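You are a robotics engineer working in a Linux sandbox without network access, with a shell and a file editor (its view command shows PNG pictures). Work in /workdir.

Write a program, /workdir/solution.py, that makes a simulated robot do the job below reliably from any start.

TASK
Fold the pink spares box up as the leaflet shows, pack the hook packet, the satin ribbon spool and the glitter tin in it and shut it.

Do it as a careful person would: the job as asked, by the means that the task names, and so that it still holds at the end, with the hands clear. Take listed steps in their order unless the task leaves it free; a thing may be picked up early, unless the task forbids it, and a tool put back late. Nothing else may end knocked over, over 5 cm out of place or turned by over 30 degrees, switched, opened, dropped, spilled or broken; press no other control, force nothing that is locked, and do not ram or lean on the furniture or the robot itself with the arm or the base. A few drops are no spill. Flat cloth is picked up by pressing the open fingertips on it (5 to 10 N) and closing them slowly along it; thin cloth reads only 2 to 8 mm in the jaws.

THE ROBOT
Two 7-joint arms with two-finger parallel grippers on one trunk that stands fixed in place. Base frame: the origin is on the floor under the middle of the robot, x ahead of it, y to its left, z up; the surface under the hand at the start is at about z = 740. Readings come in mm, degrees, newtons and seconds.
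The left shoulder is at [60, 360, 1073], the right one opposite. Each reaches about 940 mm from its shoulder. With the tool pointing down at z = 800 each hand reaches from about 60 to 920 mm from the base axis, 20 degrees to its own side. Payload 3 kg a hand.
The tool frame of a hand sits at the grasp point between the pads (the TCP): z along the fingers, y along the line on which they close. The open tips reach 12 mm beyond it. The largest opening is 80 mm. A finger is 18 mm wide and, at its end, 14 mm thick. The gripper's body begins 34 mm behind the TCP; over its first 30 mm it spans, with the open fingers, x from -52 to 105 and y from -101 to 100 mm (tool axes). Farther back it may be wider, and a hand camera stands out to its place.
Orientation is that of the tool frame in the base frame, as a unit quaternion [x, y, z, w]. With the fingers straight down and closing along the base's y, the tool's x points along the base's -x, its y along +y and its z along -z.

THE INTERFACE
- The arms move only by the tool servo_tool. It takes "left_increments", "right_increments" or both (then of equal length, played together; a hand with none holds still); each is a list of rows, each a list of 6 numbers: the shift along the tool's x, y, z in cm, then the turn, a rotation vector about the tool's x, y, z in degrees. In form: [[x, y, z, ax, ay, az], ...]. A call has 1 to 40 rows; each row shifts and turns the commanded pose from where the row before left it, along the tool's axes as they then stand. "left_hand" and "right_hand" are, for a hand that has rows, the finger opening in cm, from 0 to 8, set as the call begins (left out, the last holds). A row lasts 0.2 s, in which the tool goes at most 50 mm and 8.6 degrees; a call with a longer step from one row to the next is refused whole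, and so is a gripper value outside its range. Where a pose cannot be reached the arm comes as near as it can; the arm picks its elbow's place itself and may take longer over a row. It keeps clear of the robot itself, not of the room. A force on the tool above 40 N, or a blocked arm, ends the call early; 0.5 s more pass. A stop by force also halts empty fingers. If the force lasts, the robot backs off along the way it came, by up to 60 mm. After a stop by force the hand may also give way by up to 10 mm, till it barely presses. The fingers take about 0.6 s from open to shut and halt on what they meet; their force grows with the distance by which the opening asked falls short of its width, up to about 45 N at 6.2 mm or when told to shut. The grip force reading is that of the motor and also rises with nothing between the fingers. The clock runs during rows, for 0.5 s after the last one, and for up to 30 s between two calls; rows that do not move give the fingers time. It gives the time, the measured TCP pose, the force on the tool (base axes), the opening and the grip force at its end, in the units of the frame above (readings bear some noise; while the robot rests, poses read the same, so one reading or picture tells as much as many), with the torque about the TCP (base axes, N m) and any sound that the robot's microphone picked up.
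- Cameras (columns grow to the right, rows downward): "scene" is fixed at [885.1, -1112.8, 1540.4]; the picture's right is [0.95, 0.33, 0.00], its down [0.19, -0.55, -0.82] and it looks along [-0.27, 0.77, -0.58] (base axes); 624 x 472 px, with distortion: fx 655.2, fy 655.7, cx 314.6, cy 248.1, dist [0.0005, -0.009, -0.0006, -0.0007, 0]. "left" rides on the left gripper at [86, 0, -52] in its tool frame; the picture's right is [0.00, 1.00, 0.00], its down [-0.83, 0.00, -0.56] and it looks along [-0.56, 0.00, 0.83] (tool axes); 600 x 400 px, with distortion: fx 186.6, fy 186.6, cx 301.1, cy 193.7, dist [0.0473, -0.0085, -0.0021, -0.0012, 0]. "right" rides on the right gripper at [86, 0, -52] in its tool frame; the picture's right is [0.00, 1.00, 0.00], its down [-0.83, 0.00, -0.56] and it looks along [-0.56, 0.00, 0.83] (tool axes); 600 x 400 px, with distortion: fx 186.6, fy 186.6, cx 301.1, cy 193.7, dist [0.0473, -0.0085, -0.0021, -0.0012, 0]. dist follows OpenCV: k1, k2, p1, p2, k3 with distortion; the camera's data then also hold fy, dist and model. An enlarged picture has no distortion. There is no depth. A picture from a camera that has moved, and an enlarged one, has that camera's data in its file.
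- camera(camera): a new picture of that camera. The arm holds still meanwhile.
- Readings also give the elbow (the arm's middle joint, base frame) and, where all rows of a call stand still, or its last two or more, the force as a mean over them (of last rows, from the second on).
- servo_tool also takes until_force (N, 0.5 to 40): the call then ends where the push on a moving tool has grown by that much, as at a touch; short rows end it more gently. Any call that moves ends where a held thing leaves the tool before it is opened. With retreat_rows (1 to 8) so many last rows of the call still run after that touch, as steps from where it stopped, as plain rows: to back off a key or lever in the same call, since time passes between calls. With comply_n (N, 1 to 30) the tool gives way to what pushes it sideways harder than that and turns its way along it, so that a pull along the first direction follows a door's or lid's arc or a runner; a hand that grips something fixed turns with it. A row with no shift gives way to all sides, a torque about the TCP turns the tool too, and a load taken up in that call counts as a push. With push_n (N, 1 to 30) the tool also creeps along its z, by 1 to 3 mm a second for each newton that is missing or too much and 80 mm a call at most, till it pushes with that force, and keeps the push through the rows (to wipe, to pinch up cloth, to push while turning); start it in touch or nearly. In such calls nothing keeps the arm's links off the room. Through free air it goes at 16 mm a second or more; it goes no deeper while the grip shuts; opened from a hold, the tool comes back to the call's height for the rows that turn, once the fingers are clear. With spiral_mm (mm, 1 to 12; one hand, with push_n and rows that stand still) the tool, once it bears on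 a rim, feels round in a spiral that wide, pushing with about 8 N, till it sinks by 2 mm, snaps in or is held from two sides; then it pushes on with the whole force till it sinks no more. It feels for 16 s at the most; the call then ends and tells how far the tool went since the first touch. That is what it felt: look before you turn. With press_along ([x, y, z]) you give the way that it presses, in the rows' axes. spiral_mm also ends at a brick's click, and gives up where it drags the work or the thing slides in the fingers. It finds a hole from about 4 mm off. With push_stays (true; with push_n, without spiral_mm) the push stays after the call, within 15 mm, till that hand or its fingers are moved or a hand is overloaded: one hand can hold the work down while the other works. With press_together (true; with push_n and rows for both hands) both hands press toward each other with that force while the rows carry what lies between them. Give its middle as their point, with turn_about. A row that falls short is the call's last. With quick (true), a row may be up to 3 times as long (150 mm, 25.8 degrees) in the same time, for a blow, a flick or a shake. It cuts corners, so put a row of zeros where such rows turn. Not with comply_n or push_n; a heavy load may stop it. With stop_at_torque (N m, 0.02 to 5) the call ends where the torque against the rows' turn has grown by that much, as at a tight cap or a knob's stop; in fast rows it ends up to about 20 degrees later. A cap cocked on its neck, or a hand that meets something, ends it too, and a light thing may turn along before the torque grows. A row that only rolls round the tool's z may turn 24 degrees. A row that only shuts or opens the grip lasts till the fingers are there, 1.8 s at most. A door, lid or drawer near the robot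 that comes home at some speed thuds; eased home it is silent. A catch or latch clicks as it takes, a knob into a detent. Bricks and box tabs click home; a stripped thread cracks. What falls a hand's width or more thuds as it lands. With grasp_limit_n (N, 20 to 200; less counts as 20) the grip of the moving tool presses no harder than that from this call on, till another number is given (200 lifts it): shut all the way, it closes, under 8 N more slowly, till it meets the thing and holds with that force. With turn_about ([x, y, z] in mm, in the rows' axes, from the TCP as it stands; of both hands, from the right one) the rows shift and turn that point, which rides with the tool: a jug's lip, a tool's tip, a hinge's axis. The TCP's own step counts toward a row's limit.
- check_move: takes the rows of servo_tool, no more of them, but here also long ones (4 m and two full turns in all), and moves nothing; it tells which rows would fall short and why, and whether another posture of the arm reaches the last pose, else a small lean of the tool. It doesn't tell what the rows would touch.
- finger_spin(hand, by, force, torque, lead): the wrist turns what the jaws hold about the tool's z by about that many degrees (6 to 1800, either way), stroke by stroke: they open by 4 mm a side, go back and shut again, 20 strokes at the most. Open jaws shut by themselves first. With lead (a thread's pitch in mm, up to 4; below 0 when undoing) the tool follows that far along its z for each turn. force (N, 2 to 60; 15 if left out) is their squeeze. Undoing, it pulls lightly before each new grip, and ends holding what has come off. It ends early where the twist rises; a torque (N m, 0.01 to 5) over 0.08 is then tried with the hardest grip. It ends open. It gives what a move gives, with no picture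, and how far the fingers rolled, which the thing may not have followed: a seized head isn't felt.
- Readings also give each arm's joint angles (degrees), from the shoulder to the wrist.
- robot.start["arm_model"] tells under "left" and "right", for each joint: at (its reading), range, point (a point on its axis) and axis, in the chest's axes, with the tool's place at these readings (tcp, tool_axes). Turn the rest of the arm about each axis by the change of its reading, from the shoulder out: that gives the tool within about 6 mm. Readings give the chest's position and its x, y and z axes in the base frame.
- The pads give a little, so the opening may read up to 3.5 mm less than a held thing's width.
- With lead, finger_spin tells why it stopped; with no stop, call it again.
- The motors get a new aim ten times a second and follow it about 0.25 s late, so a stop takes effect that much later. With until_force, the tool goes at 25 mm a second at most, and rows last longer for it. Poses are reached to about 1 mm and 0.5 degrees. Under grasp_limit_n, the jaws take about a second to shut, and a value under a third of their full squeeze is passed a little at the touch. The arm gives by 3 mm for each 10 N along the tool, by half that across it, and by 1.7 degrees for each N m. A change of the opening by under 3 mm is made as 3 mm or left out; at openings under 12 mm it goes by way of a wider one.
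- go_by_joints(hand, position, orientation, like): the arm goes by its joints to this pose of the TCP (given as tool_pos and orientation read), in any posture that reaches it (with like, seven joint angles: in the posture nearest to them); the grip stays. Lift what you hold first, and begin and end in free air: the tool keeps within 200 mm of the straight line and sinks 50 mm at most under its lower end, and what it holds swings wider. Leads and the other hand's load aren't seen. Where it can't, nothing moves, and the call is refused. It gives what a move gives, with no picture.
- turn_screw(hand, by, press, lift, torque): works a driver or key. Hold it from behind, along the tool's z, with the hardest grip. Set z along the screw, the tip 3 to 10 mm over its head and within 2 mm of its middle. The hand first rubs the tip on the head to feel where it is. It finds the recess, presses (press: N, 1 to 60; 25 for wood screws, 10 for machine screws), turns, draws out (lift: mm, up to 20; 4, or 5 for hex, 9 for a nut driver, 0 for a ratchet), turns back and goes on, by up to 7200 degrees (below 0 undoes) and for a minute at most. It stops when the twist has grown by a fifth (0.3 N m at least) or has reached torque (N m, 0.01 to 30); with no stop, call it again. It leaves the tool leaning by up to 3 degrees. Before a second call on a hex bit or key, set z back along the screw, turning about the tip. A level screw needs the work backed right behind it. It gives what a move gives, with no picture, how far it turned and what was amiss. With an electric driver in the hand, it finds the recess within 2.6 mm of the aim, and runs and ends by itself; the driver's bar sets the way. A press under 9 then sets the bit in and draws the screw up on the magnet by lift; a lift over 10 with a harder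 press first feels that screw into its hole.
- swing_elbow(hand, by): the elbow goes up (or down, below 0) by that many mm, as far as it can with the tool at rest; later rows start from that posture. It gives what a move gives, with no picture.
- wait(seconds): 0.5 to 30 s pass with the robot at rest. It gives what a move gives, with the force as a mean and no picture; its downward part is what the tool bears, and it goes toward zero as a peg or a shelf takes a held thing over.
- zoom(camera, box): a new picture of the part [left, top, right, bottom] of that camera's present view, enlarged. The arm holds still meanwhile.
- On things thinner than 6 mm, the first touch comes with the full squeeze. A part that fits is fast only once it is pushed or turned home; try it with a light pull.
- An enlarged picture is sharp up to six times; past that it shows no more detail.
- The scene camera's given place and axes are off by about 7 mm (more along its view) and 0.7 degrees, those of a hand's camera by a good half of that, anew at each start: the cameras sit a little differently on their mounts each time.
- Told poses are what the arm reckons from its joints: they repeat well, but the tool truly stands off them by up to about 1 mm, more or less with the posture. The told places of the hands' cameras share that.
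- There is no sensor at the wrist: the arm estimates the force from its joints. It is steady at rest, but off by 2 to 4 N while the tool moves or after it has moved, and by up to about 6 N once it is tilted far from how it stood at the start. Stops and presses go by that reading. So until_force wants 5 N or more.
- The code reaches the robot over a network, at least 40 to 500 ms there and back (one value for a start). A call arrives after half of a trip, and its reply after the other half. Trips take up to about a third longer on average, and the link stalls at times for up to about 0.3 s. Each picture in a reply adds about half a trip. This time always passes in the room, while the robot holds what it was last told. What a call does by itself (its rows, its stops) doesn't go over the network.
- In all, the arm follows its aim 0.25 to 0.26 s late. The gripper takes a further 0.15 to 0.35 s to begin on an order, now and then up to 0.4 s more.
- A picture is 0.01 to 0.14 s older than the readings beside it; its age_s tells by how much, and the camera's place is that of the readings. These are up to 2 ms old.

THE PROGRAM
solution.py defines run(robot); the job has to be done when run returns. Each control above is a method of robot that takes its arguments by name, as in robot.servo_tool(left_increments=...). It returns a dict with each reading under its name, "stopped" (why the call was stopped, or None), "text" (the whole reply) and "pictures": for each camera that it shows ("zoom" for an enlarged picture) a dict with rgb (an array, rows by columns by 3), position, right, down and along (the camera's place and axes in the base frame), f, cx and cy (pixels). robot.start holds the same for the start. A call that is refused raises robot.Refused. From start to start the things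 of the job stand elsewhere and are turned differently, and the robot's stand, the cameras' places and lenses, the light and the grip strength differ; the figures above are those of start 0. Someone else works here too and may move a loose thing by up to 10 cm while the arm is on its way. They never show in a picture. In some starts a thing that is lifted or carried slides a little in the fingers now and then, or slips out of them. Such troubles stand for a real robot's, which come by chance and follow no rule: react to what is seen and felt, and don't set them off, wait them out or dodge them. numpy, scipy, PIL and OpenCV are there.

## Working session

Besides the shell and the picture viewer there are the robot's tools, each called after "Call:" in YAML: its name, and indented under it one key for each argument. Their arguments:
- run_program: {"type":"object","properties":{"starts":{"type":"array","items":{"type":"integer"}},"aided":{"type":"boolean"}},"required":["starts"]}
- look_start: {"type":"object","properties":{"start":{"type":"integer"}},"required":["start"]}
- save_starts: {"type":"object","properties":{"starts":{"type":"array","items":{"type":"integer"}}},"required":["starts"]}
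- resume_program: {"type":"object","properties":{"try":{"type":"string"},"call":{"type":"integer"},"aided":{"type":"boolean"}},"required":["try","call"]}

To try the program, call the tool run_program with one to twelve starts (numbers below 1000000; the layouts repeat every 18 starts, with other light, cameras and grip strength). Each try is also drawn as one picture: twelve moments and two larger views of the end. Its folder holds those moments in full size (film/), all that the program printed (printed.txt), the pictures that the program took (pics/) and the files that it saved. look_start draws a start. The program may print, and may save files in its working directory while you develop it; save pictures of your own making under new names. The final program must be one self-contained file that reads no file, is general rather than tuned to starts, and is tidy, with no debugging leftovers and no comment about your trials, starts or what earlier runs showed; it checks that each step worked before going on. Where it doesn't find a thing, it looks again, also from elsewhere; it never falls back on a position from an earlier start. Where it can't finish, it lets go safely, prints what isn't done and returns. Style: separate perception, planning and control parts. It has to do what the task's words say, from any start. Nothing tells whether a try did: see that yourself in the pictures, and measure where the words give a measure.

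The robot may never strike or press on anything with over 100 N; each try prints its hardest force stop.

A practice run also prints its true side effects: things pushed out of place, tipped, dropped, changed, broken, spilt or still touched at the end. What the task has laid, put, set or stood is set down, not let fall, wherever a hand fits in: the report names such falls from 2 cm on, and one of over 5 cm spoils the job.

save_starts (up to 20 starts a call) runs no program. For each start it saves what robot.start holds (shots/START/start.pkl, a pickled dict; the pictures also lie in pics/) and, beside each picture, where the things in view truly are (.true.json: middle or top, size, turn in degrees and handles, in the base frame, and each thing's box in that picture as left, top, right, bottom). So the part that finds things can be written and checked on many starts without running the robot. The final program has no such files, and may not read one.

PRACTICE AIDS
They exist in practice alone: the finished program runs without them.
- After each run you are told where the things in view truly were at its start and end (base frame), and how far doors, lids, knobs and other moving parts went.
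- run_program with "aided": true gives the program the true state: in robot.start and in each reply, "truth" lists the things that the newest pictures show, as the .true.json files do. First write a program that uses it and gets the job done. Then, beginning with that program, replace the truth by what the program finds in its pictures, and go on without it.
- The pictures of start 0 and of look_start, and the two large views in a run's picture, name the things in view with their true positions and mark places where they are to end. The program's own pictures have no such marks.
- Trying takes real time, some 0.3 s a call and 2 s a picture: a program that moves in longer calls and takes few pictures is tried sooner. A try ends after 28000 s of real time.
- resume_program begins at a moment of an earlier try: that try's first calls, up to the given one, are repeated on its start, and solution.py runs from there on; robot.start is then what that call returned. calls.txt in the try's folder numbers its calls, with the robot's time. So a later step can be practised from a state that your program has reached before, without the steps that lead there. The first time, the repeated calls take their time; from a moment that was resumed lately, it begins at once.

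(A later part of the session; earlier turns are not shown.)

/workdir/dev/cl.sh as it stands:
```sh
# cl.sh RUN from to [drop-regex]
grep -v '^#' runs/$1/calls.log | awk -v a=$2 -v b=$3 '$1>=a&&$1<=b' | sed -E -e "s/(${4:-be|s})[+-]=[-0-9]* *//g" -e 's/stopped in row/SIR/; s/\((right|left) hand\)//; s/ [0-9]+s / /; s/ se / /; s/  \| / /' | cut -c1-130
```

```bash
cd /workdir; sh dev/cl.sh 067_start20 191 259 'front|top|inner' | cut -c1-170; echo; sh dev/cl.sh 067_start26 315 447 'flap|lid' | cut -c1-150
```

```text
192 l 22 [-49 -106 163] F [0 -2 0] w30 H23 [531 -121 -152] be+=-28 be-=-30 front=22 fe-=84 inner=78 s+=86
193 go l 0 [-49 -106 163] F [1 -1 -1] w30 H25 [531 -121 -152] be+=-28 be-=-30 front=22 fe-=84 inner=78 s+=86
194 l 2 [-48 -102 134] F [1 -1 1] w30 H24 [531 -121 -152] be+=-28 be-=-30 front=22 fe-=84 inner=78 s+=86 s-=87
196 l 4 [-47 -101 43] F [1 -2 -0] w80 H24 [531 -121 -152] be+=-28 front=22 fe+=83 fe-=84 inner=78 s+=86 s-=87
197 l 14 [-47 -47 83] F [2 -5 -1] w80 H24 [531 -121 -152] be+=-28 front=88 fe+=89 fe-=89 inner=78 s+=85 s-=86
198 l 1 [-47 -52 80] F [1 -3 0] w66 H24 [531 -121 -152] be+=-28 front=87 fe+=89 fe-=89 inner=78 s+=85 s-=86
199 l 1 [-47 -56 77] F [0 -3 0] w56 H24 [531 -121 -152] be+=-28 front=87 fe+=89 fe-=89 inner=78 s+=85 s-=86
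200 l 1 [-48 -60 74] F [0 -2 -0] w46 H24 [531 -121 -152] be+=-28 front=88 fe+=89 fe-=89 inner=78 s+=85 s-=86
201 l 1 [-47 -64 71] F [0 -2 -0] w36 H24 [531 -121 -152] be+=-28 front=87 fe+=89 fe-=89 inner=78 s+=85 s-=86
202 l 5 [-47 -58 59] F [0 -3 2] w36 H23 [531 -121 -152] be+=-28 front=90 fe+=90 fe-=90 inner=100 s+=85 s-=86 top=4
203 wa r 0 [51 102 15] F [0 5 23] w80 H4 [531 -121 -152] be+=-28 front=90 fe+=90 fe-=90 inner=100 s+=85 s-=86 top=4
204 l 2 [-47 -59 51] F [2 -3 1] w30 H24 [531 -121 -152] be+=-28 front=89 fe+=90 fe-=90 inner=118 s+=85 s-=86 top=6
205 l 2 [-47 -59 47] F [1 -1 5] w25 H23 [531 -121 -152] be+=-28 front=90 fe+=90 fe-=90 inner=128 s+=86 s-=86 top=9
206 l 2 [-47 -60 45] F [3 -3 17] w21 H23 [531 -121 -152] be+=-28 front=90 fe+=90 fe-=90 inner=128 s+=86 s-=86 top=19
207 l 2 [-48 -61 40] F [5 -11 26] w16 H25 [531 -121 -152] be+=-28 front=90 fe+=90 fe-=90 inner=124 s+=87 s-=87 top=39
208 l 4 [-48 -64 35] F [2 -13 17] w10 H25 [531 -121 -152] be+=-28 front=91 fe+=90 fe-=90 inner=122 s+=88 s-=88 top=55
209 l 2 [-49 -64 33] F [4 -17 24] w9 H25 [531 -121 -152] be+=-28 front=91 fe+=90 fe-=90 inner=121 s+=88 s-=88 top=58
210 l 2 [-49 -64 29] F [3 -17 23] w9 H25 [531 -121 -152] be+=-28 front=90 fe+=90 fe-=90 inner=120 s+=88 s-=88 top=59
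211 l 2 [-50 -64 25] F [2 -17 23] w9 H25 [531 -121 -152] be+=-28 front=90 fe+=90 fe-=90 inner=120 s+=88 s-=88 top=60
212 l 8 [-50 -64 23] F [1 -19 26] w9 H25 [531 -122 -153] be+=-28 front=90 fe+=90 fe-=90 inner=119 s+=88 s-=88 top=60
213 l 8 [-50 -64 23] F [2 -18 30] w10 H26 [531 -122 -153] be+=-28 front=90 fe+=90 fe-=90 inner=118 s+=88 s-=88 top=62
214 l 8 [-50 -63 23] F [2 -19 32] w10 H26 [531 -122 -153] be+=-28 front=90 fe+=90 fe-=90 inner=117 s+=88 s-=88 top=62
215 l 8 [-51 -62 23] F [1 -3 5] w10 H3 SIR 2 : F at 40 N [533 -122 -153] be+=-28 front=90 fe+=90 fe-=90 inner=117 s+=88 s-=88 top=
216 r 4 [50 103 15] F [8 0 23] w80 H5 [533 -122 -153] be+=-28 front=90 fe+=90 fe-=90 inner=117 s+=88 s-=88 top=62
217 r 3 [50 103 15] F [2 10 22] w80 H6 [533 -122 -153] be+=-28 front=90 fe+=90 fe-=90 inner=117 s+=88 s-=88 top=62
218 l 9 [-52 -62 23] F [-1 -1 4] w10 H3 SIR 4 : F at 40 N [534 -122 -153] be+=-28 front=90 fe+=90 fe-=90 inner=116 s+=88 s-=88 top
219 r 4 [50 104 15] F [8 -0 23] w80 H4 [534 -122 -153] be+=-28 front=90 fe+=90 fe-=90 inner=117 s+=88 s-=88 top=63
220 r 3 [50 104 15] F [-3 10 23] w80 H6 [534 -122 -153] be+=-28 front=90 fe+=90 fe-=90 inner=117 s+=88 s-=88 top=63
221 l 8 [-53 -61 23] F [1 -5 6] w10 H6 SIR 2 : F at 44 N [535 -123 -153] be+=-28 front=90 fe+=90 fe-=90 inner=115 s+=88 s-=88 top=
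222 r 4 [49 105 15] F [7 3 24] w80 H6 [535 -123 -153] be+=-28 front=90 fe+=90 fe-=90 inner=115 s+=88 s-=88 top=65
223 r 3 [49 105 15] F [-3 13 24] w80 H7 [535 -123 -153] be+=-28 front=90 fe+=90 fe-=90 inner=115 s+=88 s-=88 top=64
224 l 9 [-53 -60 23] F [0 -4 6] w10 H5 SIR 3 : F at 50 N [536 -123 -153] be+=-28 front=90 fe+=90 fe-=90 inner=113 s+=88 s-=88 top=
225 r 4 [49 105 15] F [8 1 24] w80 H7 [536 -123 -153] be+=-28 front=90 fe+=90 fe-=90 inner=113 s+=88 s-=88 top=67
226 r 3 [49 104 15] F [-4 12 24] w80 H8 [535 -123 -153] be+=-28 front=90 fe+=90 fe-=90 inner=113 s+=88 s-=88 top=67
227 l 8 [-54 -60 23] F [1 -4 5] w10 H6 SIR 2 : F at 41 N [536 -123 -153] be+=-28 front=90 fe+=90 fe-=90 inner=112 s+=88 s-=88 top=
228 r 4 [49 104 15] F [7 -0 22] w80 H7 [536 -123 -153] be+=-28 front=90 fe+=90 fe-=90 inner=112 s+=88 s-=88 top=68
229 r 3 [49 104 15] F [-1 12 22] w80 H8 [536 -123 -153] be+=-28 front=90 fe+=90 fe-=90 inner=112 s+=88 s-=88 top=68
230 l 9 [-54 -59 22] F [1 -6 7] w10 H5 SIR 3 : F at 43 N [536 -123 -153] be+=-28 front=90 fe+=90 fe-=90 inner=110 s+=88 s-=88 top=
231 r 4 [48 104 15] F [8 -0 24] w80 H7 [536 -123 -153] be+=-28 front=90 fe+=90 fe-=90 inner=110 s+=88 s-=88 top=70
232 r 3 [48 104 15] F [-4 9 22] w80 H8 [536 -123 -153] be+=-28 front=90 fe+=90 fe-=90 inner=110 s+=88 s-=88 top=70
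233 l 8 [-55 -59 22] F [1 -4 6] w10 H5 SIR 2 : F at 43 N [537 -123 -153] be+=-28 front=90 fe+=90 fe-=90 inner=109 s+=88 s-=88 top=
234 r 4 [48 104 15] F [7 1 24] w80 H7 [537 -123 -153] be+=-28 front=90 fe+=90 fe-=90 inner=109 s+=88 s-=88 top=72
235 r 3 [48 104 15] F [-4 9 22] w80 H8 [537 -123 -153] be+=-28 front=90 fe+=90 fe-=90 inner=109 s+=88 s-=88 top=71
236 l 9 [-56 -58 22] F [1 -5 7] w10 H5 SIR 3 : F at 41 N [538 -124 -153] be+=-28 front=90 fe+=90 fe-=90 inner=108 s+=88 s-=88 top=
237 r 4 [47 106 15] F [7 3 23] w80 H7 [538 -124 -153] be+=-28 front=90 fe+=90 fe-=90 inner=108 s+=88 s-=88 top=72
238 r 3 [48 105 15] F [-4 12 22] w80 H9 [538 -124 -154] be+=-28 front=90 fe+=90 fe-=90 inner=108 s+=88 s-=88 top=72
239 l 9 [-56 -57 22] F [2 -5 7] w10 H5 SIR 3 : F at 42 N [538 -124 -154] be+=-28 front=90 fe+=90 fe-=90 inner=108 s+=88 s-=88 top=
240 r 4 [47 106 15] F [7 1 24] w80 H7 [538 -124 -154] be+=-28 front=90 fe+=90 fe-=90 inner=108 s+=88 s-=88 top=73
241 r 3 [47 105 15] F [-1 13 22] w80 H8 [538 -124 -154] be+=-28 front=90 fe+=90 fe-=90 inner=108 s+=88 s-=88 top=72
242 l 10 [-57 -56 22] F [2 -5 8] w10 H5 SIR 4 : F at 43 N [540 -124 -154] be+=-28 front=90 fe+=90 fe-=90 inner=107 s+=88 s-=88 top
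243 r 4 [47 106 15] F [7 2 24] w80 H7 [540 -124 -154] be+=-28 front=90 fe+=90 fe-=90 inner=107 s+=88 s-=88 top=74
244 r 3 [47 106 15] F [-2 13 23] w80 H8 [539 -124 -154] be+=-28 front=90 fe+=90 fe-=90 inner=107 s+=88 s-=88 top=74
245 l 9 [-58 -56 22] F [1 -4 6] w10 H5 SIR 2 : F at 45 N [540 -124 -154] be+=-28 front=90 fe+=90 fe-=90 inner=105 s+=89 s-=89 top=
246 r 4 [47 106 15] F [8 -0 25] w80 H7 [540 -124 -154] be+=-28 front=90 fe+=90 fe-=90 inner=106 s+=89 s-=89 top=75
247 r 3 [47 106 15] F [-1 12 23] w80 H8 [540 -124 -154] be+=-28 front=90 fe+=90 fe-=90 inner=106 s+=89 s-=89 top=75
248 l 10 [-59 -56 22] F [1 -4 7] w10 H6 SIR 3 : F at 44 N [541 -124 -154] be+=-28 front=90 fe+=90 fe-=90 inner=104 s+=89 s-=89 top
249 r 4 [46 106 15] F [6 2 22] w80 H7 [541 -124 -154] be+=-28 front=90 fe+=90 fe-=90 inner=104 s+=89 s-=89 top=76
250 r 3 [46 106 15] F [-2 12 23] w80 H8 [541 -124 -154] be+=-28 front=90 fe+=90 fe-=90 inner=104 s+=89 s-=89 top=76
251 l 2 [-60 -53 21] F [-2 -0 6] w28 H7 SIR 2 : F at 40 N heard:click, click | [541 -124 -154] be+=-28 front=89 fe+=90 fe-=90 inne
252 r 4 [47 105 15] F [9 0 23] w80 H7 [541 -124 -154] be+=-28 front=89 fe+=90 fe-=90 inner=92 s+=89 s-=89 top=88
253 r 3 [47 105 16] F [-2 12 23] w80 H7 [541 -124 -154] be+=-28 front=90 fe+=90 fe-=90 inner=92 s+=89 s-=89 top=88
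254 l 3 [-60 -53 20] F [-1 -2 5] w34 H8 SIR 3 : F at 44 N [540 -124 -154] be+=-28 front=90 fe+=90 fe-=90 inner=90 s+=89 s-=89 top=
255 r 4 [47 105 16] F [8 2 23] w80 H6 [540 -124 -154] be+=-28 front=90 fe+=90 fe-=90 inner=90 s+=89 s-=89 top=90
256 r 3 [48 105 16] F [-2 12 23] w80 H6 [540 -124 -155] be+=-28 front=90 fe+=90 fe-=90 inner=90 s+=89 s-=89 top=90
257 l 4 [-45 -63 137] F [1 -1 -1] w34 H25 [540 -123 -155] be+=-28 front=89 fe+=90 fe-=90 inner=90 s+=89 s-=89 top=90

316 r 7 [-121 107 346] F [-1 0 -2] w80 H28 [595 -263 57] be+=83 be-=84 fe+=90 inner=102 s+=89 s-=89 w+=22 w-=19
317 l 6 [90 182 114] F [-1 1 -0] w50 H2 [594 -261 58] be+=83 be-=84 fe+=90 s+=89 s-=89 top=78 w+=22 w-=19
318 l 2 [118 189 136] F [-1 1 0] w50 H2 [594 -261 58] be+=83 be-=84 fe+=90 inner=102 s+=89 top=78 w+=22 w-=19
319 go l 0 [118 189 135] F [1 1 -0] w50 H2 [594 -261 58] be+=83 be-=84 fe+=90 inner=102 s+=89 top=78 w+=22 w-=19
320 l 12 [364 425 346] F [-1 -1 -0] w50 H2 [594 -261 58] be+=83 be-=84 front=90 fe-=90 inner=102 s+=89 s-=89 top=78 w-=19
321 go r 0 [-121 107 346] F [-1 -0 -0] w80 H1 [594 -261 58] be+=83 be-=84 front=90 fe-=90 inner=102 s+=89 s-=89 top=78 w-=19
322 r 10 [-44 147 140] F [0 -0 0] w80 H0 [594 -261 58] be+=83 be-=84 fe-=90 s+=89 s-=89 top=78 w+=22 w-=19
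324 r 8 [-46 146 16] F [0 0 0] w50 H1 [594 -261 58] be+=83 be-=84 fe-=90 inner=102 s+=89 s-=89 w+=22 w-=19
325 r 4 [-45 146 15] F [-6 4 27] w49 H0 [594 -261 58] be+=83 be-=84 fe-=90 inner=102 s+=89 s-=89 w+=22 w-=19
326 r 3 [-45 146 15] F [-4 2 26] w49 H0 [594 -261 58] be+=83 be-=84 fe-=90 inner=102 s+=89 s-=89 w+=22 w-=19
327 l 16 [38 275 141] F [1 -0 -0] w50 H30 [594 -261 58] be+=83 be-=84 fe-=90 inner=102 s+=89 s-=89 w+=22 w-=19
329 l 4 [39 251 38] F [-0 0 -0] w80 H30 [594 -261 58] be+=83 be-=84 fe-=90 inner=102 s+=89 s-=89 w+=22 w-=19
330 l 5 [39 248 15] F [1 9 2] w80 H29 [594 -261 58] be+=83 be-=84 fe-=90 inner=102 s+=89 s-=89 w+=22 w-=19
331 l 7 [39 248 15] F [2 13 4] w80 H29 [594 -261 58] be+=83 be-=84 fe-=90 inner=102 s+=89 s-=89 w+=22 w-=19
332 l 6 [39 225 39] F [-1 2 -1] w80 H29 [594 -261 58] be+=83 be-=84 flap=2 fe-=90 inner=102 s+=89 s-=89 w+=22 w-=19
333 l 6 [39 249 14] F [-0 1 -0] w80 H29 [594 -261 58] be+=83 be-=84 flap=2 fe-=90 inner=102 s+=89 s-=89 w+=22 w-=19
334 l 6 [39 248 14] F [1 9 2] w80 H29 [594 -261 58] be+=83 be-=84 flap=2 fe-=90 inner=102 s+=89 s-=89 w+=22 w-=19
335 l 9 [39 220 40] F [0 0 -0] w80 H29 [594 -262 57] be+=83 be-=84 fe-=90 inner=102 s+=89 s-=89 w+=22 w-=19
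336 wa r 0 [-44 146 15] F [-3 0 28] w50 H1 [594 -261 57] be+=83 be-=84 fe-=90 inner=102 s+=89 s-=89 w+=22 w-=19
337 l 7 [39 274 140] F [0 -0 -0] w80 H28 [594 -261 57] be+=83 be-=84 fe-=90 inner=102 s+=89 s-=89 w+=22 w-=19
340 l 9 [282 357 312] F [-1 -0 -1] w80 H29 [594 -261 57] be+=83 be-=84 fe-=90 inner=102 s+=89 s-=89 w+=22 w-=19
341 go l 0 [282 355 312] F [-0 -0 -0] w80 H29 [594 -261 57] be+=83 be-=84 fe-=90 inner=102 s+=89 s-=89 w+=22 w-=19
342 l 4 [332 413 347] F [-1 -1 0] w80 H27 [594 -261 57] be+=83 be-=84 fe-=90 inner=102 s+=89 s-=89 w+=22 w-=19
343 r 6 [-45 146 15] F [-1 0 2] w50 H1 SIR 2 : F at 40 N [594 -262 58] be+=83 be-=84 fe-=90 inner=102 s+=89 s-=89 w+=22 w-=19
344 r 6 [-46 147 134] F [-2 -1 -3] w50 H0 [593 -262 58] be+=83 be-=84 fe-=90 s+=89 s-=89 top=77 w+=22 w-=19
345 r 7 [-173 44 279] F [1 -1 -2] w50 H1 [593 -262 58] be+=83 be-=84 front=90 fe+=90 fe-=90 inner=102 s-=89 top=77 w-=19
346 go r 0 [-173 43 279] F [-0 -0 -1] w50 H1 [593 -262 58] be+=83 be-=84 front=90 fe+=90 fe-=90 inner=102 s-=89 top=77 w-=19
347 r 4 [-237 39 347] F [-1 0 -3] w50 H2 [593 -262 58] be+=83 be-=84 front=90 fe+=90 fe-=90 inner=102 s-=89 top=77 w-=19
348 l 10 [198 108 317] F [1 -0 0] w80 H3 [593 -262 58] be+=83 be-=84 fe+=90 fe-=90 s+=89 s-=89 top=77 w+=22
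349 go l 0 [198 108 318] F [-0 -1 -1] w80 H3 [593 -262 58] be+=83 be-=84 fe+=90 fe-=90 s+=89 s-=89 top=77 w+=22
350 l 6 [70 21 209] F [-1 1 1] w80 H2 [593 -262 58] be+=83 be-=84 front=90 fe+=90 fe-=90 inner=102 s+=89 s-=89 top=77 w+=22
352 go l 0 [70 20 210] F [-1 0 -0] w80 H2 [593 -262 58] be+=83 be-=84 front=90 fe+=90 fe-=90 inner=102 s+=89 s-=89 top=77 w+=22
353 l 15 [333 412 346] F [-1 -1 -1] w80 H2 [593 -262 58] be+=83 be-=84 front=90 fe+=90 fe-=90 inner=102 s-=89 top=77 w-=19
354 r 7 [-70 20 211] F [-1 0 -1] w50 H1 [593 -262 58] be+=83 be-=84 front=90 fe+=90 fe-=90 inner=102 s+=89 s-=89 top=77 w-=19
356 r 12 [-83 107 128] F [-2 -1 -1] w50 H0 [593 -262 58] be+=83 be-=84 front=90 fe-=90 inner=102 s-=89 top=77 w-=19
358 r 8 [-44 147 18] F [-1 -0 1] w50 H0 [593 -262 58] be+=83 be-=84 fe-=90 inner=102 s+=89 s-=89 w+=22 w-=19
359 r 4 [-44 147 17] F [-4 6 29] w49 H0 [593 -262 58] be+=83 be-=84 fe-=90 inner=102 s+=89 s-=89 w+=22 w-=19
360 r 3 [-44 147 17] F [-2 4 28] w49 H0 [593 -262 58] be+=83 be-=84 fe-=90 inner=102 s+=89 s-=89 w+=22 w-=19
361 l 3 [306 380 329] F [-1 1 -0] w80 H29 [593 -262 58] be+=83 be-=84 fe-=90 inner=102 s+=89 s-=89 w+=22 w-=19
362 go l 0 [306 379 330] F [1 -1 0] w80 H29 [594 -262 58] be+=83 be-=84 fe-=90 inner=102 s+=89 s-=89 w+=22 w-=19
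363 l 15 [38 274 141] F [0 1 -0] w80 H29 [594 -262 58] be+=83 be-=84 fe-=90 inner=102 s+=89 s-=89 w+=22 w-=19
365 l 4 [40 251 38] F [-1 0 -0] w80 H30 [594 -262 58] be+=83 be-=84 fe-=90 inner=102 s+=89 s-=89 w+=22 w-=19
366 l 5 [39 247 14] F [2 8 2] w80 H28 [594 -262 58] be+=83 be-=84 fe-=90 inner=102 s+=89 s-=89 w+=22 w-=19
367 l 7 [39 247 14] F [3 13 4] w80 H28 [594 -262 58] be+=83 be-=84 fe-=90 inner=102 s+=89 s-=89 w+=22 w-=19
368 l 6 [39 231 39] F [0 1 -1] w80 H27 [594 -263 57] be+=83 be-=84 fe-=90 inner=102 s+=89 s-=89 w+=22 w-=19
369 l 6 [39 248 14] F [-1 0 0] w80 H26 [594 -263 57] be+=83 be-=84 fe-=90 inner=102 s+=89 s-=89 w+=22 w-=19
370 l 6 [39 247 15] F [1 9 3] w80 H30 [594 -263 57] be+=83 be-=84 fe-=90 inner=102 s+=89 s-=89 w+=22 w-=19
371 l 9 [39 219 40] F [-1 -0 -1] w80 H27 [594 -263 57] be+=83 be-=84 fe-=90 inner=102 s+=89 s-=89 w+=22 w-=19
372 wa r 0 [-44 145 17] F [-2 1 27] w49 H1 [594 -263 57] be+=83 be-=84 fe-=90 inner=102 s+=89 s-=89 w+=22 w-=19
373 l 7 [39 274 140] F [-0 0 -0] w80 H26 [594 -263 57] be+=83 be-=84 fe-=90 inner=102 s+=89 s-=89 w+=22 w-=19
376 l 10 [317 372 318] F [-0 -0 -0] w80 H25 [594 -263 57] be+=83 be-=84 fe-=90 inner=102 s+=89 s-=89 w+=22 w-=19
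377 go l 0 [318 370 319] F [0 0 -0] w80 H27 [594 -263 57] be+=83 be-=84 fe-=90 inner=102 s+=89 s-=89 w+=22 w-=19
378 l 3 [365 425 347] F [-0 -0 -1] w80 H29 [594 -263 57] be+=83 be-=84 fe-=90 inner=102 s+=89 s-=89 w+=22 w-=19
379 r 6 [-85 109 119] F [-0 -2 -2] w50 H1 [593 -263 57] be+=83 be-=84 front=90 fe-=90 inner=102 s-=89 top=77 w-=19
380 l 12 [203 91 306] F [-1 0 1] w80 H1 [593 -263 57] be+=83 be-=84 front=90 fe-=90 inner=102 s-=89 top=77 w-=19
381 go l 0 [203 91 306] F [-1 0 -1] w80 H1 [593 -263 57] be+=83 be-=84 front=90 fe-=90 inner=102 s-=89 top=77 w-=19
382 l 6 [70 19 210] F [-0 1 -1] w80 H1 [593 -263 57] be+=83 be-=84 fe+=90 fe-=90 inner=102 s+=89 s-=89 top=77 w-=19
384 l 3 [105 34 243] F [-1 -1 -0] w80 H1 [593 -263 57] be+=83 be-=84 front=90 fe-=90 inner=102 s-=89 top=77 w-=19
385 go l 0 [105 34 242] F [-0 0 -0] w80 H1 [593 -263 57] be+=83 be-=84 front=90 fe-=90 inner=102 s-=89 top=77 w-=19
386 l 14 [333 414 347] F [-1 -1 0] w80 H2 [593 -263 57] be+=83 be-=84 front=90 fe-=90 inner=102 s-=89 top=77 w-=19
387 r 12 [-69 20 211] F [1 0 -2] w50 H1 [593 -263 57] be+=83 be-=84 front=90 fe+=90 fe-=90 inner=102 s+=89 s-=89 top=77 w-=19
389 r 5 [18 63 160] F [-2 -0 0] w50 H1 [593 -263 57] be+=83 be-=84 front=90 fe+=90 fe-=90 inner=102 s+=89 s-=89 top=77
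390 go r 0 [17 63 159] F [-0 -0 -0] w50 H2 [593 -263 57] be+=83 be-=84 front=90 fe+=90 fe-=90 inner=102 s+=89 s-=89 top=77
391 r 6 [83 106 127] F [-3 -0 0] w50 H1 [593 -263 57] be+=83 be-=84 front=90 fe+=90 inner=102 s+=89 top=77 w+=22
393 r 8 [42 147 18] F [-1 1 3] w50 H0 [593 -263 57] be+=83 be-=84 fe+=90 inner=102 s+=89 s-=89 w+=22 w-=19
394 r 4 [42 147 17] F [-9 5 26] w49 H0 [593 -263 57] be+=83 be-=84 fe+=90 inner=102 s+=89 s-=89 w+=22 w-=19
395 r 3 [42 147 18] F [-5 4 27] w49 H0 [593 -263 57] be+=83 be-=84 fe+=90 inner=102 s+=89 s-=89 w+=22 w-=19
396 l 3 [291 398 326] F [1 -0 -0] w80 H27 [593 -263 57] be+=83 be-=84 fe+=90 inner=102 s+=89 s-=89 w+=22 w-=19
397 go l 0 [291 398 326] F [-1 -0 -0] w80 H27 [593 -263 57] be+=83 be-=84 fe+=90 inner=102 s+=89 s-=89 w+=22 w-=19
398 l 14 [-38 274 140] F [0 1 -1] w80 H27 [593 -263 57] be+=83 be-=84 fe+=90 inner=102 s+=89 s-=89 w+=22 w-=19
400 l 4 [-37 251 38] F [-0 0 -1] w80 H28 [593 -263 57] be+=83 be-=84 fe+=90 inner=102 s+=89 s-=89 w+=22 w-=19
401 l 5 [-37 246 16] F [-1 2 2] w80 H28 [593 -263 57] be+=83 be-=84 fe+=90 inner=102 s+=89 s-=89 w+=22 w-=19
402 l 7 [-38 241 16] F [-0 10 6] w80 H27 [597 -262 58] be+=83 be-=84 fe+=90 inner=102 s+=89 s-=89 w+=22 w-=19
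403 l 6 [-37 220 38] F [-1 -1 -1] w80 H27 [598 -262 58] be+=83 be-=84 fe+=90 inner=102 s+=89 s-=89 w+=22 w-=19
404 l 6 [-37 243 16] F [0 3 3] w80 H28 [598 -262 58] be+=83 be-=84 fe+=90 inner=102 s+=89 s-=89 w+=22 w-=19
405 l 6 [-37 240 16] F [1 10 5] w80 H27 [598 -262 58] be+=83 be-=84 fe+=90 inner=102 s+=89 s-=89 w+=22 w-=19
406 l 9 [-37 215 40] F [-0 -1 -1] w80 H27 [598 -262 58] be+=83 be-=84 fe+=90 inner=102 s+=89 s-=89 w+=22 w-=19
407 wa r 0 [44 145 17] F [-3 -1 27] w49 H1 [598 -262 58] be+=83 be-=84 fe+=90 inner=102 s+=89 s-=89 w+=22 w-=19
408 l 7 [-36 267 141] F [1 -1 -0] w80 H27 [598 -262 58] be+=83 be-=84 fe+=90 inner=102 s+=89 s-=89 w+=22 w-=19
411 l 11 [193 384 277] F [-1 1 -1] w80 H27 [598 -262 58] be+=83 be-=84 fe+=90 inner=102 s+=89 s-=89 w+=22 w-=19
412 go l 0 [192 382 278] F [0 1 -0] w80 H30 [598 -262 58] be+=83 be-=84 fe+=90 inner=102 s+=89 s-=89 w+=22 w-=19
413 l 6 [334 414 347] F [-2 -1 -1] w80 H30 [598 -262 58] be+=83 be-=84 fe+=90 inner=102 s+=89 s-=89 w+=22 w-=19
414 r 6 [80 110 119] F [-1 1 -2] w50 H1 [595 -262 58] be+=83 be-=84 front=90 fe+=90 inner=102 s+=89 top=77 w+=22
415 r 3 [33 76 156] F [1 1 -1] w50 H2 [595 -262 58] be+=83 be-=84 front=90 fe+=90 inner=102 s+=89 s-=89 top=77 w+=22
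416 go r 0 [34 75 156] F [-1 0 -1] w50 H2 [595 -262 58] be+=83 be-=84 front=90 fe+=90 inner=102 s+=89 s-=89 top=77 w+=22
417 r 10 [-238 44 346] F [1 0 -2] w50 H2 [595 -262 58] be+=83 be-=84 front=90 fe+=90 fe-=90 inner=102 s-=89 top=77 w-=19
418 l 10 [198 106 318] F [-1 0 1] w80 H1 [595 -262 58] be+=83 be-=84 fe+=90 fe-=90 s+=89 s-=89 top=77 w+=22
419 go l 0 [198 106 318] F [-1 -0 -0] w80 H1 [595 -262 58] be+=83 be-=84 fe+=90 fe-=90 s+=89 s-=89 top=77 w+=22
420 l 6 [71 19 210] F [-1 -0 -1] w80 H1 [595 -262 58] be+=83 be-=84 front=90 fe+=90 fe-=90 inner=102 s+=89 s-=89 top=77 w+=22
422 go l 0 [69 20 209] F [-0 -1 -0] w80 H1 [595 -262 58] be+=83 be-=84 front=90 fe+=90 fe-=90 inner=102 s+=89 s-=89 top=77 w+=22
423 l 15 [335 414 346] F [-0 -1 -1] w80 H2 [595 -262 58] be+=83 be-=84 front=90 fe+=90 fe-=90 inner=102 s-=89 top=77 w-=19
424 r 9 [-70 19 210] F [-3 -0 -1] w50 H1 [595 -262 58] be+=83 be-=84 front=90 fe+=90 fe-=90 inner=102 s+=89 s-=89 top=77 w-=19
426 r 5 [7 54 153] F [-0 -0 -1] w50 H1 [595 -262 58] be+=83 be-=84 front=90 fe+=90 fe-=90 inner=102 s+=89 s-=89 top=77
427 go r 0 [7 54 153] F [-0 1 -2] w50 H1 [595 -262 58] be+=83 be-=84 front=90 fe+=90 fe-=90 inner=102 s+=89 s-=89 top=77
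428 r 7 [79 109 118] F [-2 0 -0] w50 H1 [595 -262 58] be+=83 be-=84 front=90 fe+=90 inner=102 s+=89 top=77 w+=22
430 r 8 [43 170 18] F [-0 2 3] w50 H1 [595 -262 58] be+=83 be-=84 fe+=90 inner=102 s+=89 s-=89 w+=22 w-=19
431 r 4 [43 169 18] F [-8 6 28] w49 H1 [595 -262 58] be+=83 be-=84 fe+=90 inner=102 s+=89 s-=89 w+=22 w-=19
432 r 3 [43 169 18] F [-6 4 28] w49 H1 [595 -262 58] be+=83 be-=84 fe+=90 inner=102 s+=89 s-=89 w+=22 w-=19
433 l 3 [287 393 324] F [-0 -0 0] w80 H28 [595 -262 58] be+=83 be-=84 fe+=90 inner=102 s+=89 s-=89 w+=22 w-=19
434 go l 0 [287 393 325] F [-0 0 0] w80 H29 [595 -262 58] be+=83 be-=84 fe+=90 inner=102 s+=89 s-=89 w+=22 w-=19
435 l 14 [-52 284 141] F [0 1 -0] w80 H29 [595 -262 58] be+=83 be-=84 fe+=90 inner=102 s+=89 s-=89 w+=22 w-=19
437 l 4 [-51 260 38] F [-0 0 1] w62 H30 [595 -262 58] be+=83 be-=84 fe+=90 inner=102 s+=89 s-=89 w+=22 w-=19
438 l 5 [-51 254 16] F [0 1 3] w62 H28 [595 -262 58] be+=83 be-=84 fe+=90 inner=102 s+=89 s-=89 w+=22 w-=19
439 l 7 [-51 250 15] F [1 12 7] w64 H29 [596 -262 58] be+=83 be-=84 fe+=90 inner=102 s+=89 s-=89 w+=22 w-=19
440 l 6 [-52 242 37] F [-1 10 1] w64 H27 [600 -260 59] be+=83 be-=84 flap=31 fe+=90 inner=102 s+=89 s-=89 w+=22 w-=19
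441 l 6 [-51 249 16] F [-0 3 4] w62 H27 [600 -260 59] be+=83 be-=84 flap=10 fe+=90 inner=102 s+=89 s-=89 w+=22 w-=19
442 l 6 [-51 247 16] F [-1 8 5] w63 H27 [600 -260 59] be+=83 be-=84 flap=9 fe+=90 inner=102 s+=89 s-=89 w+=22 w-=19
443 l 9 [-51 237 39] F [-2 4 -2] w63 H27 [601 -260 59] be+=83 be-=83 flap=43 fe+=90 inner=102 s+=89 s-=89 w+=22 w-=19
444 wa r 0 [46 167 17] F [-3 -1 27] w49 H5 [601 -260 59] be+=83 be-=83 flap=43 fe+=90 inner=102 s+=89 s-=89 w+=22 w-=19
445 l 7 [-51 273 140] F [-0 -1 0] w62 H27 [601 -260 59] be+=83 be-=83 flap=21 fe+=90 inner=102 s+=89 s-=89 w+=22 w-=19
```

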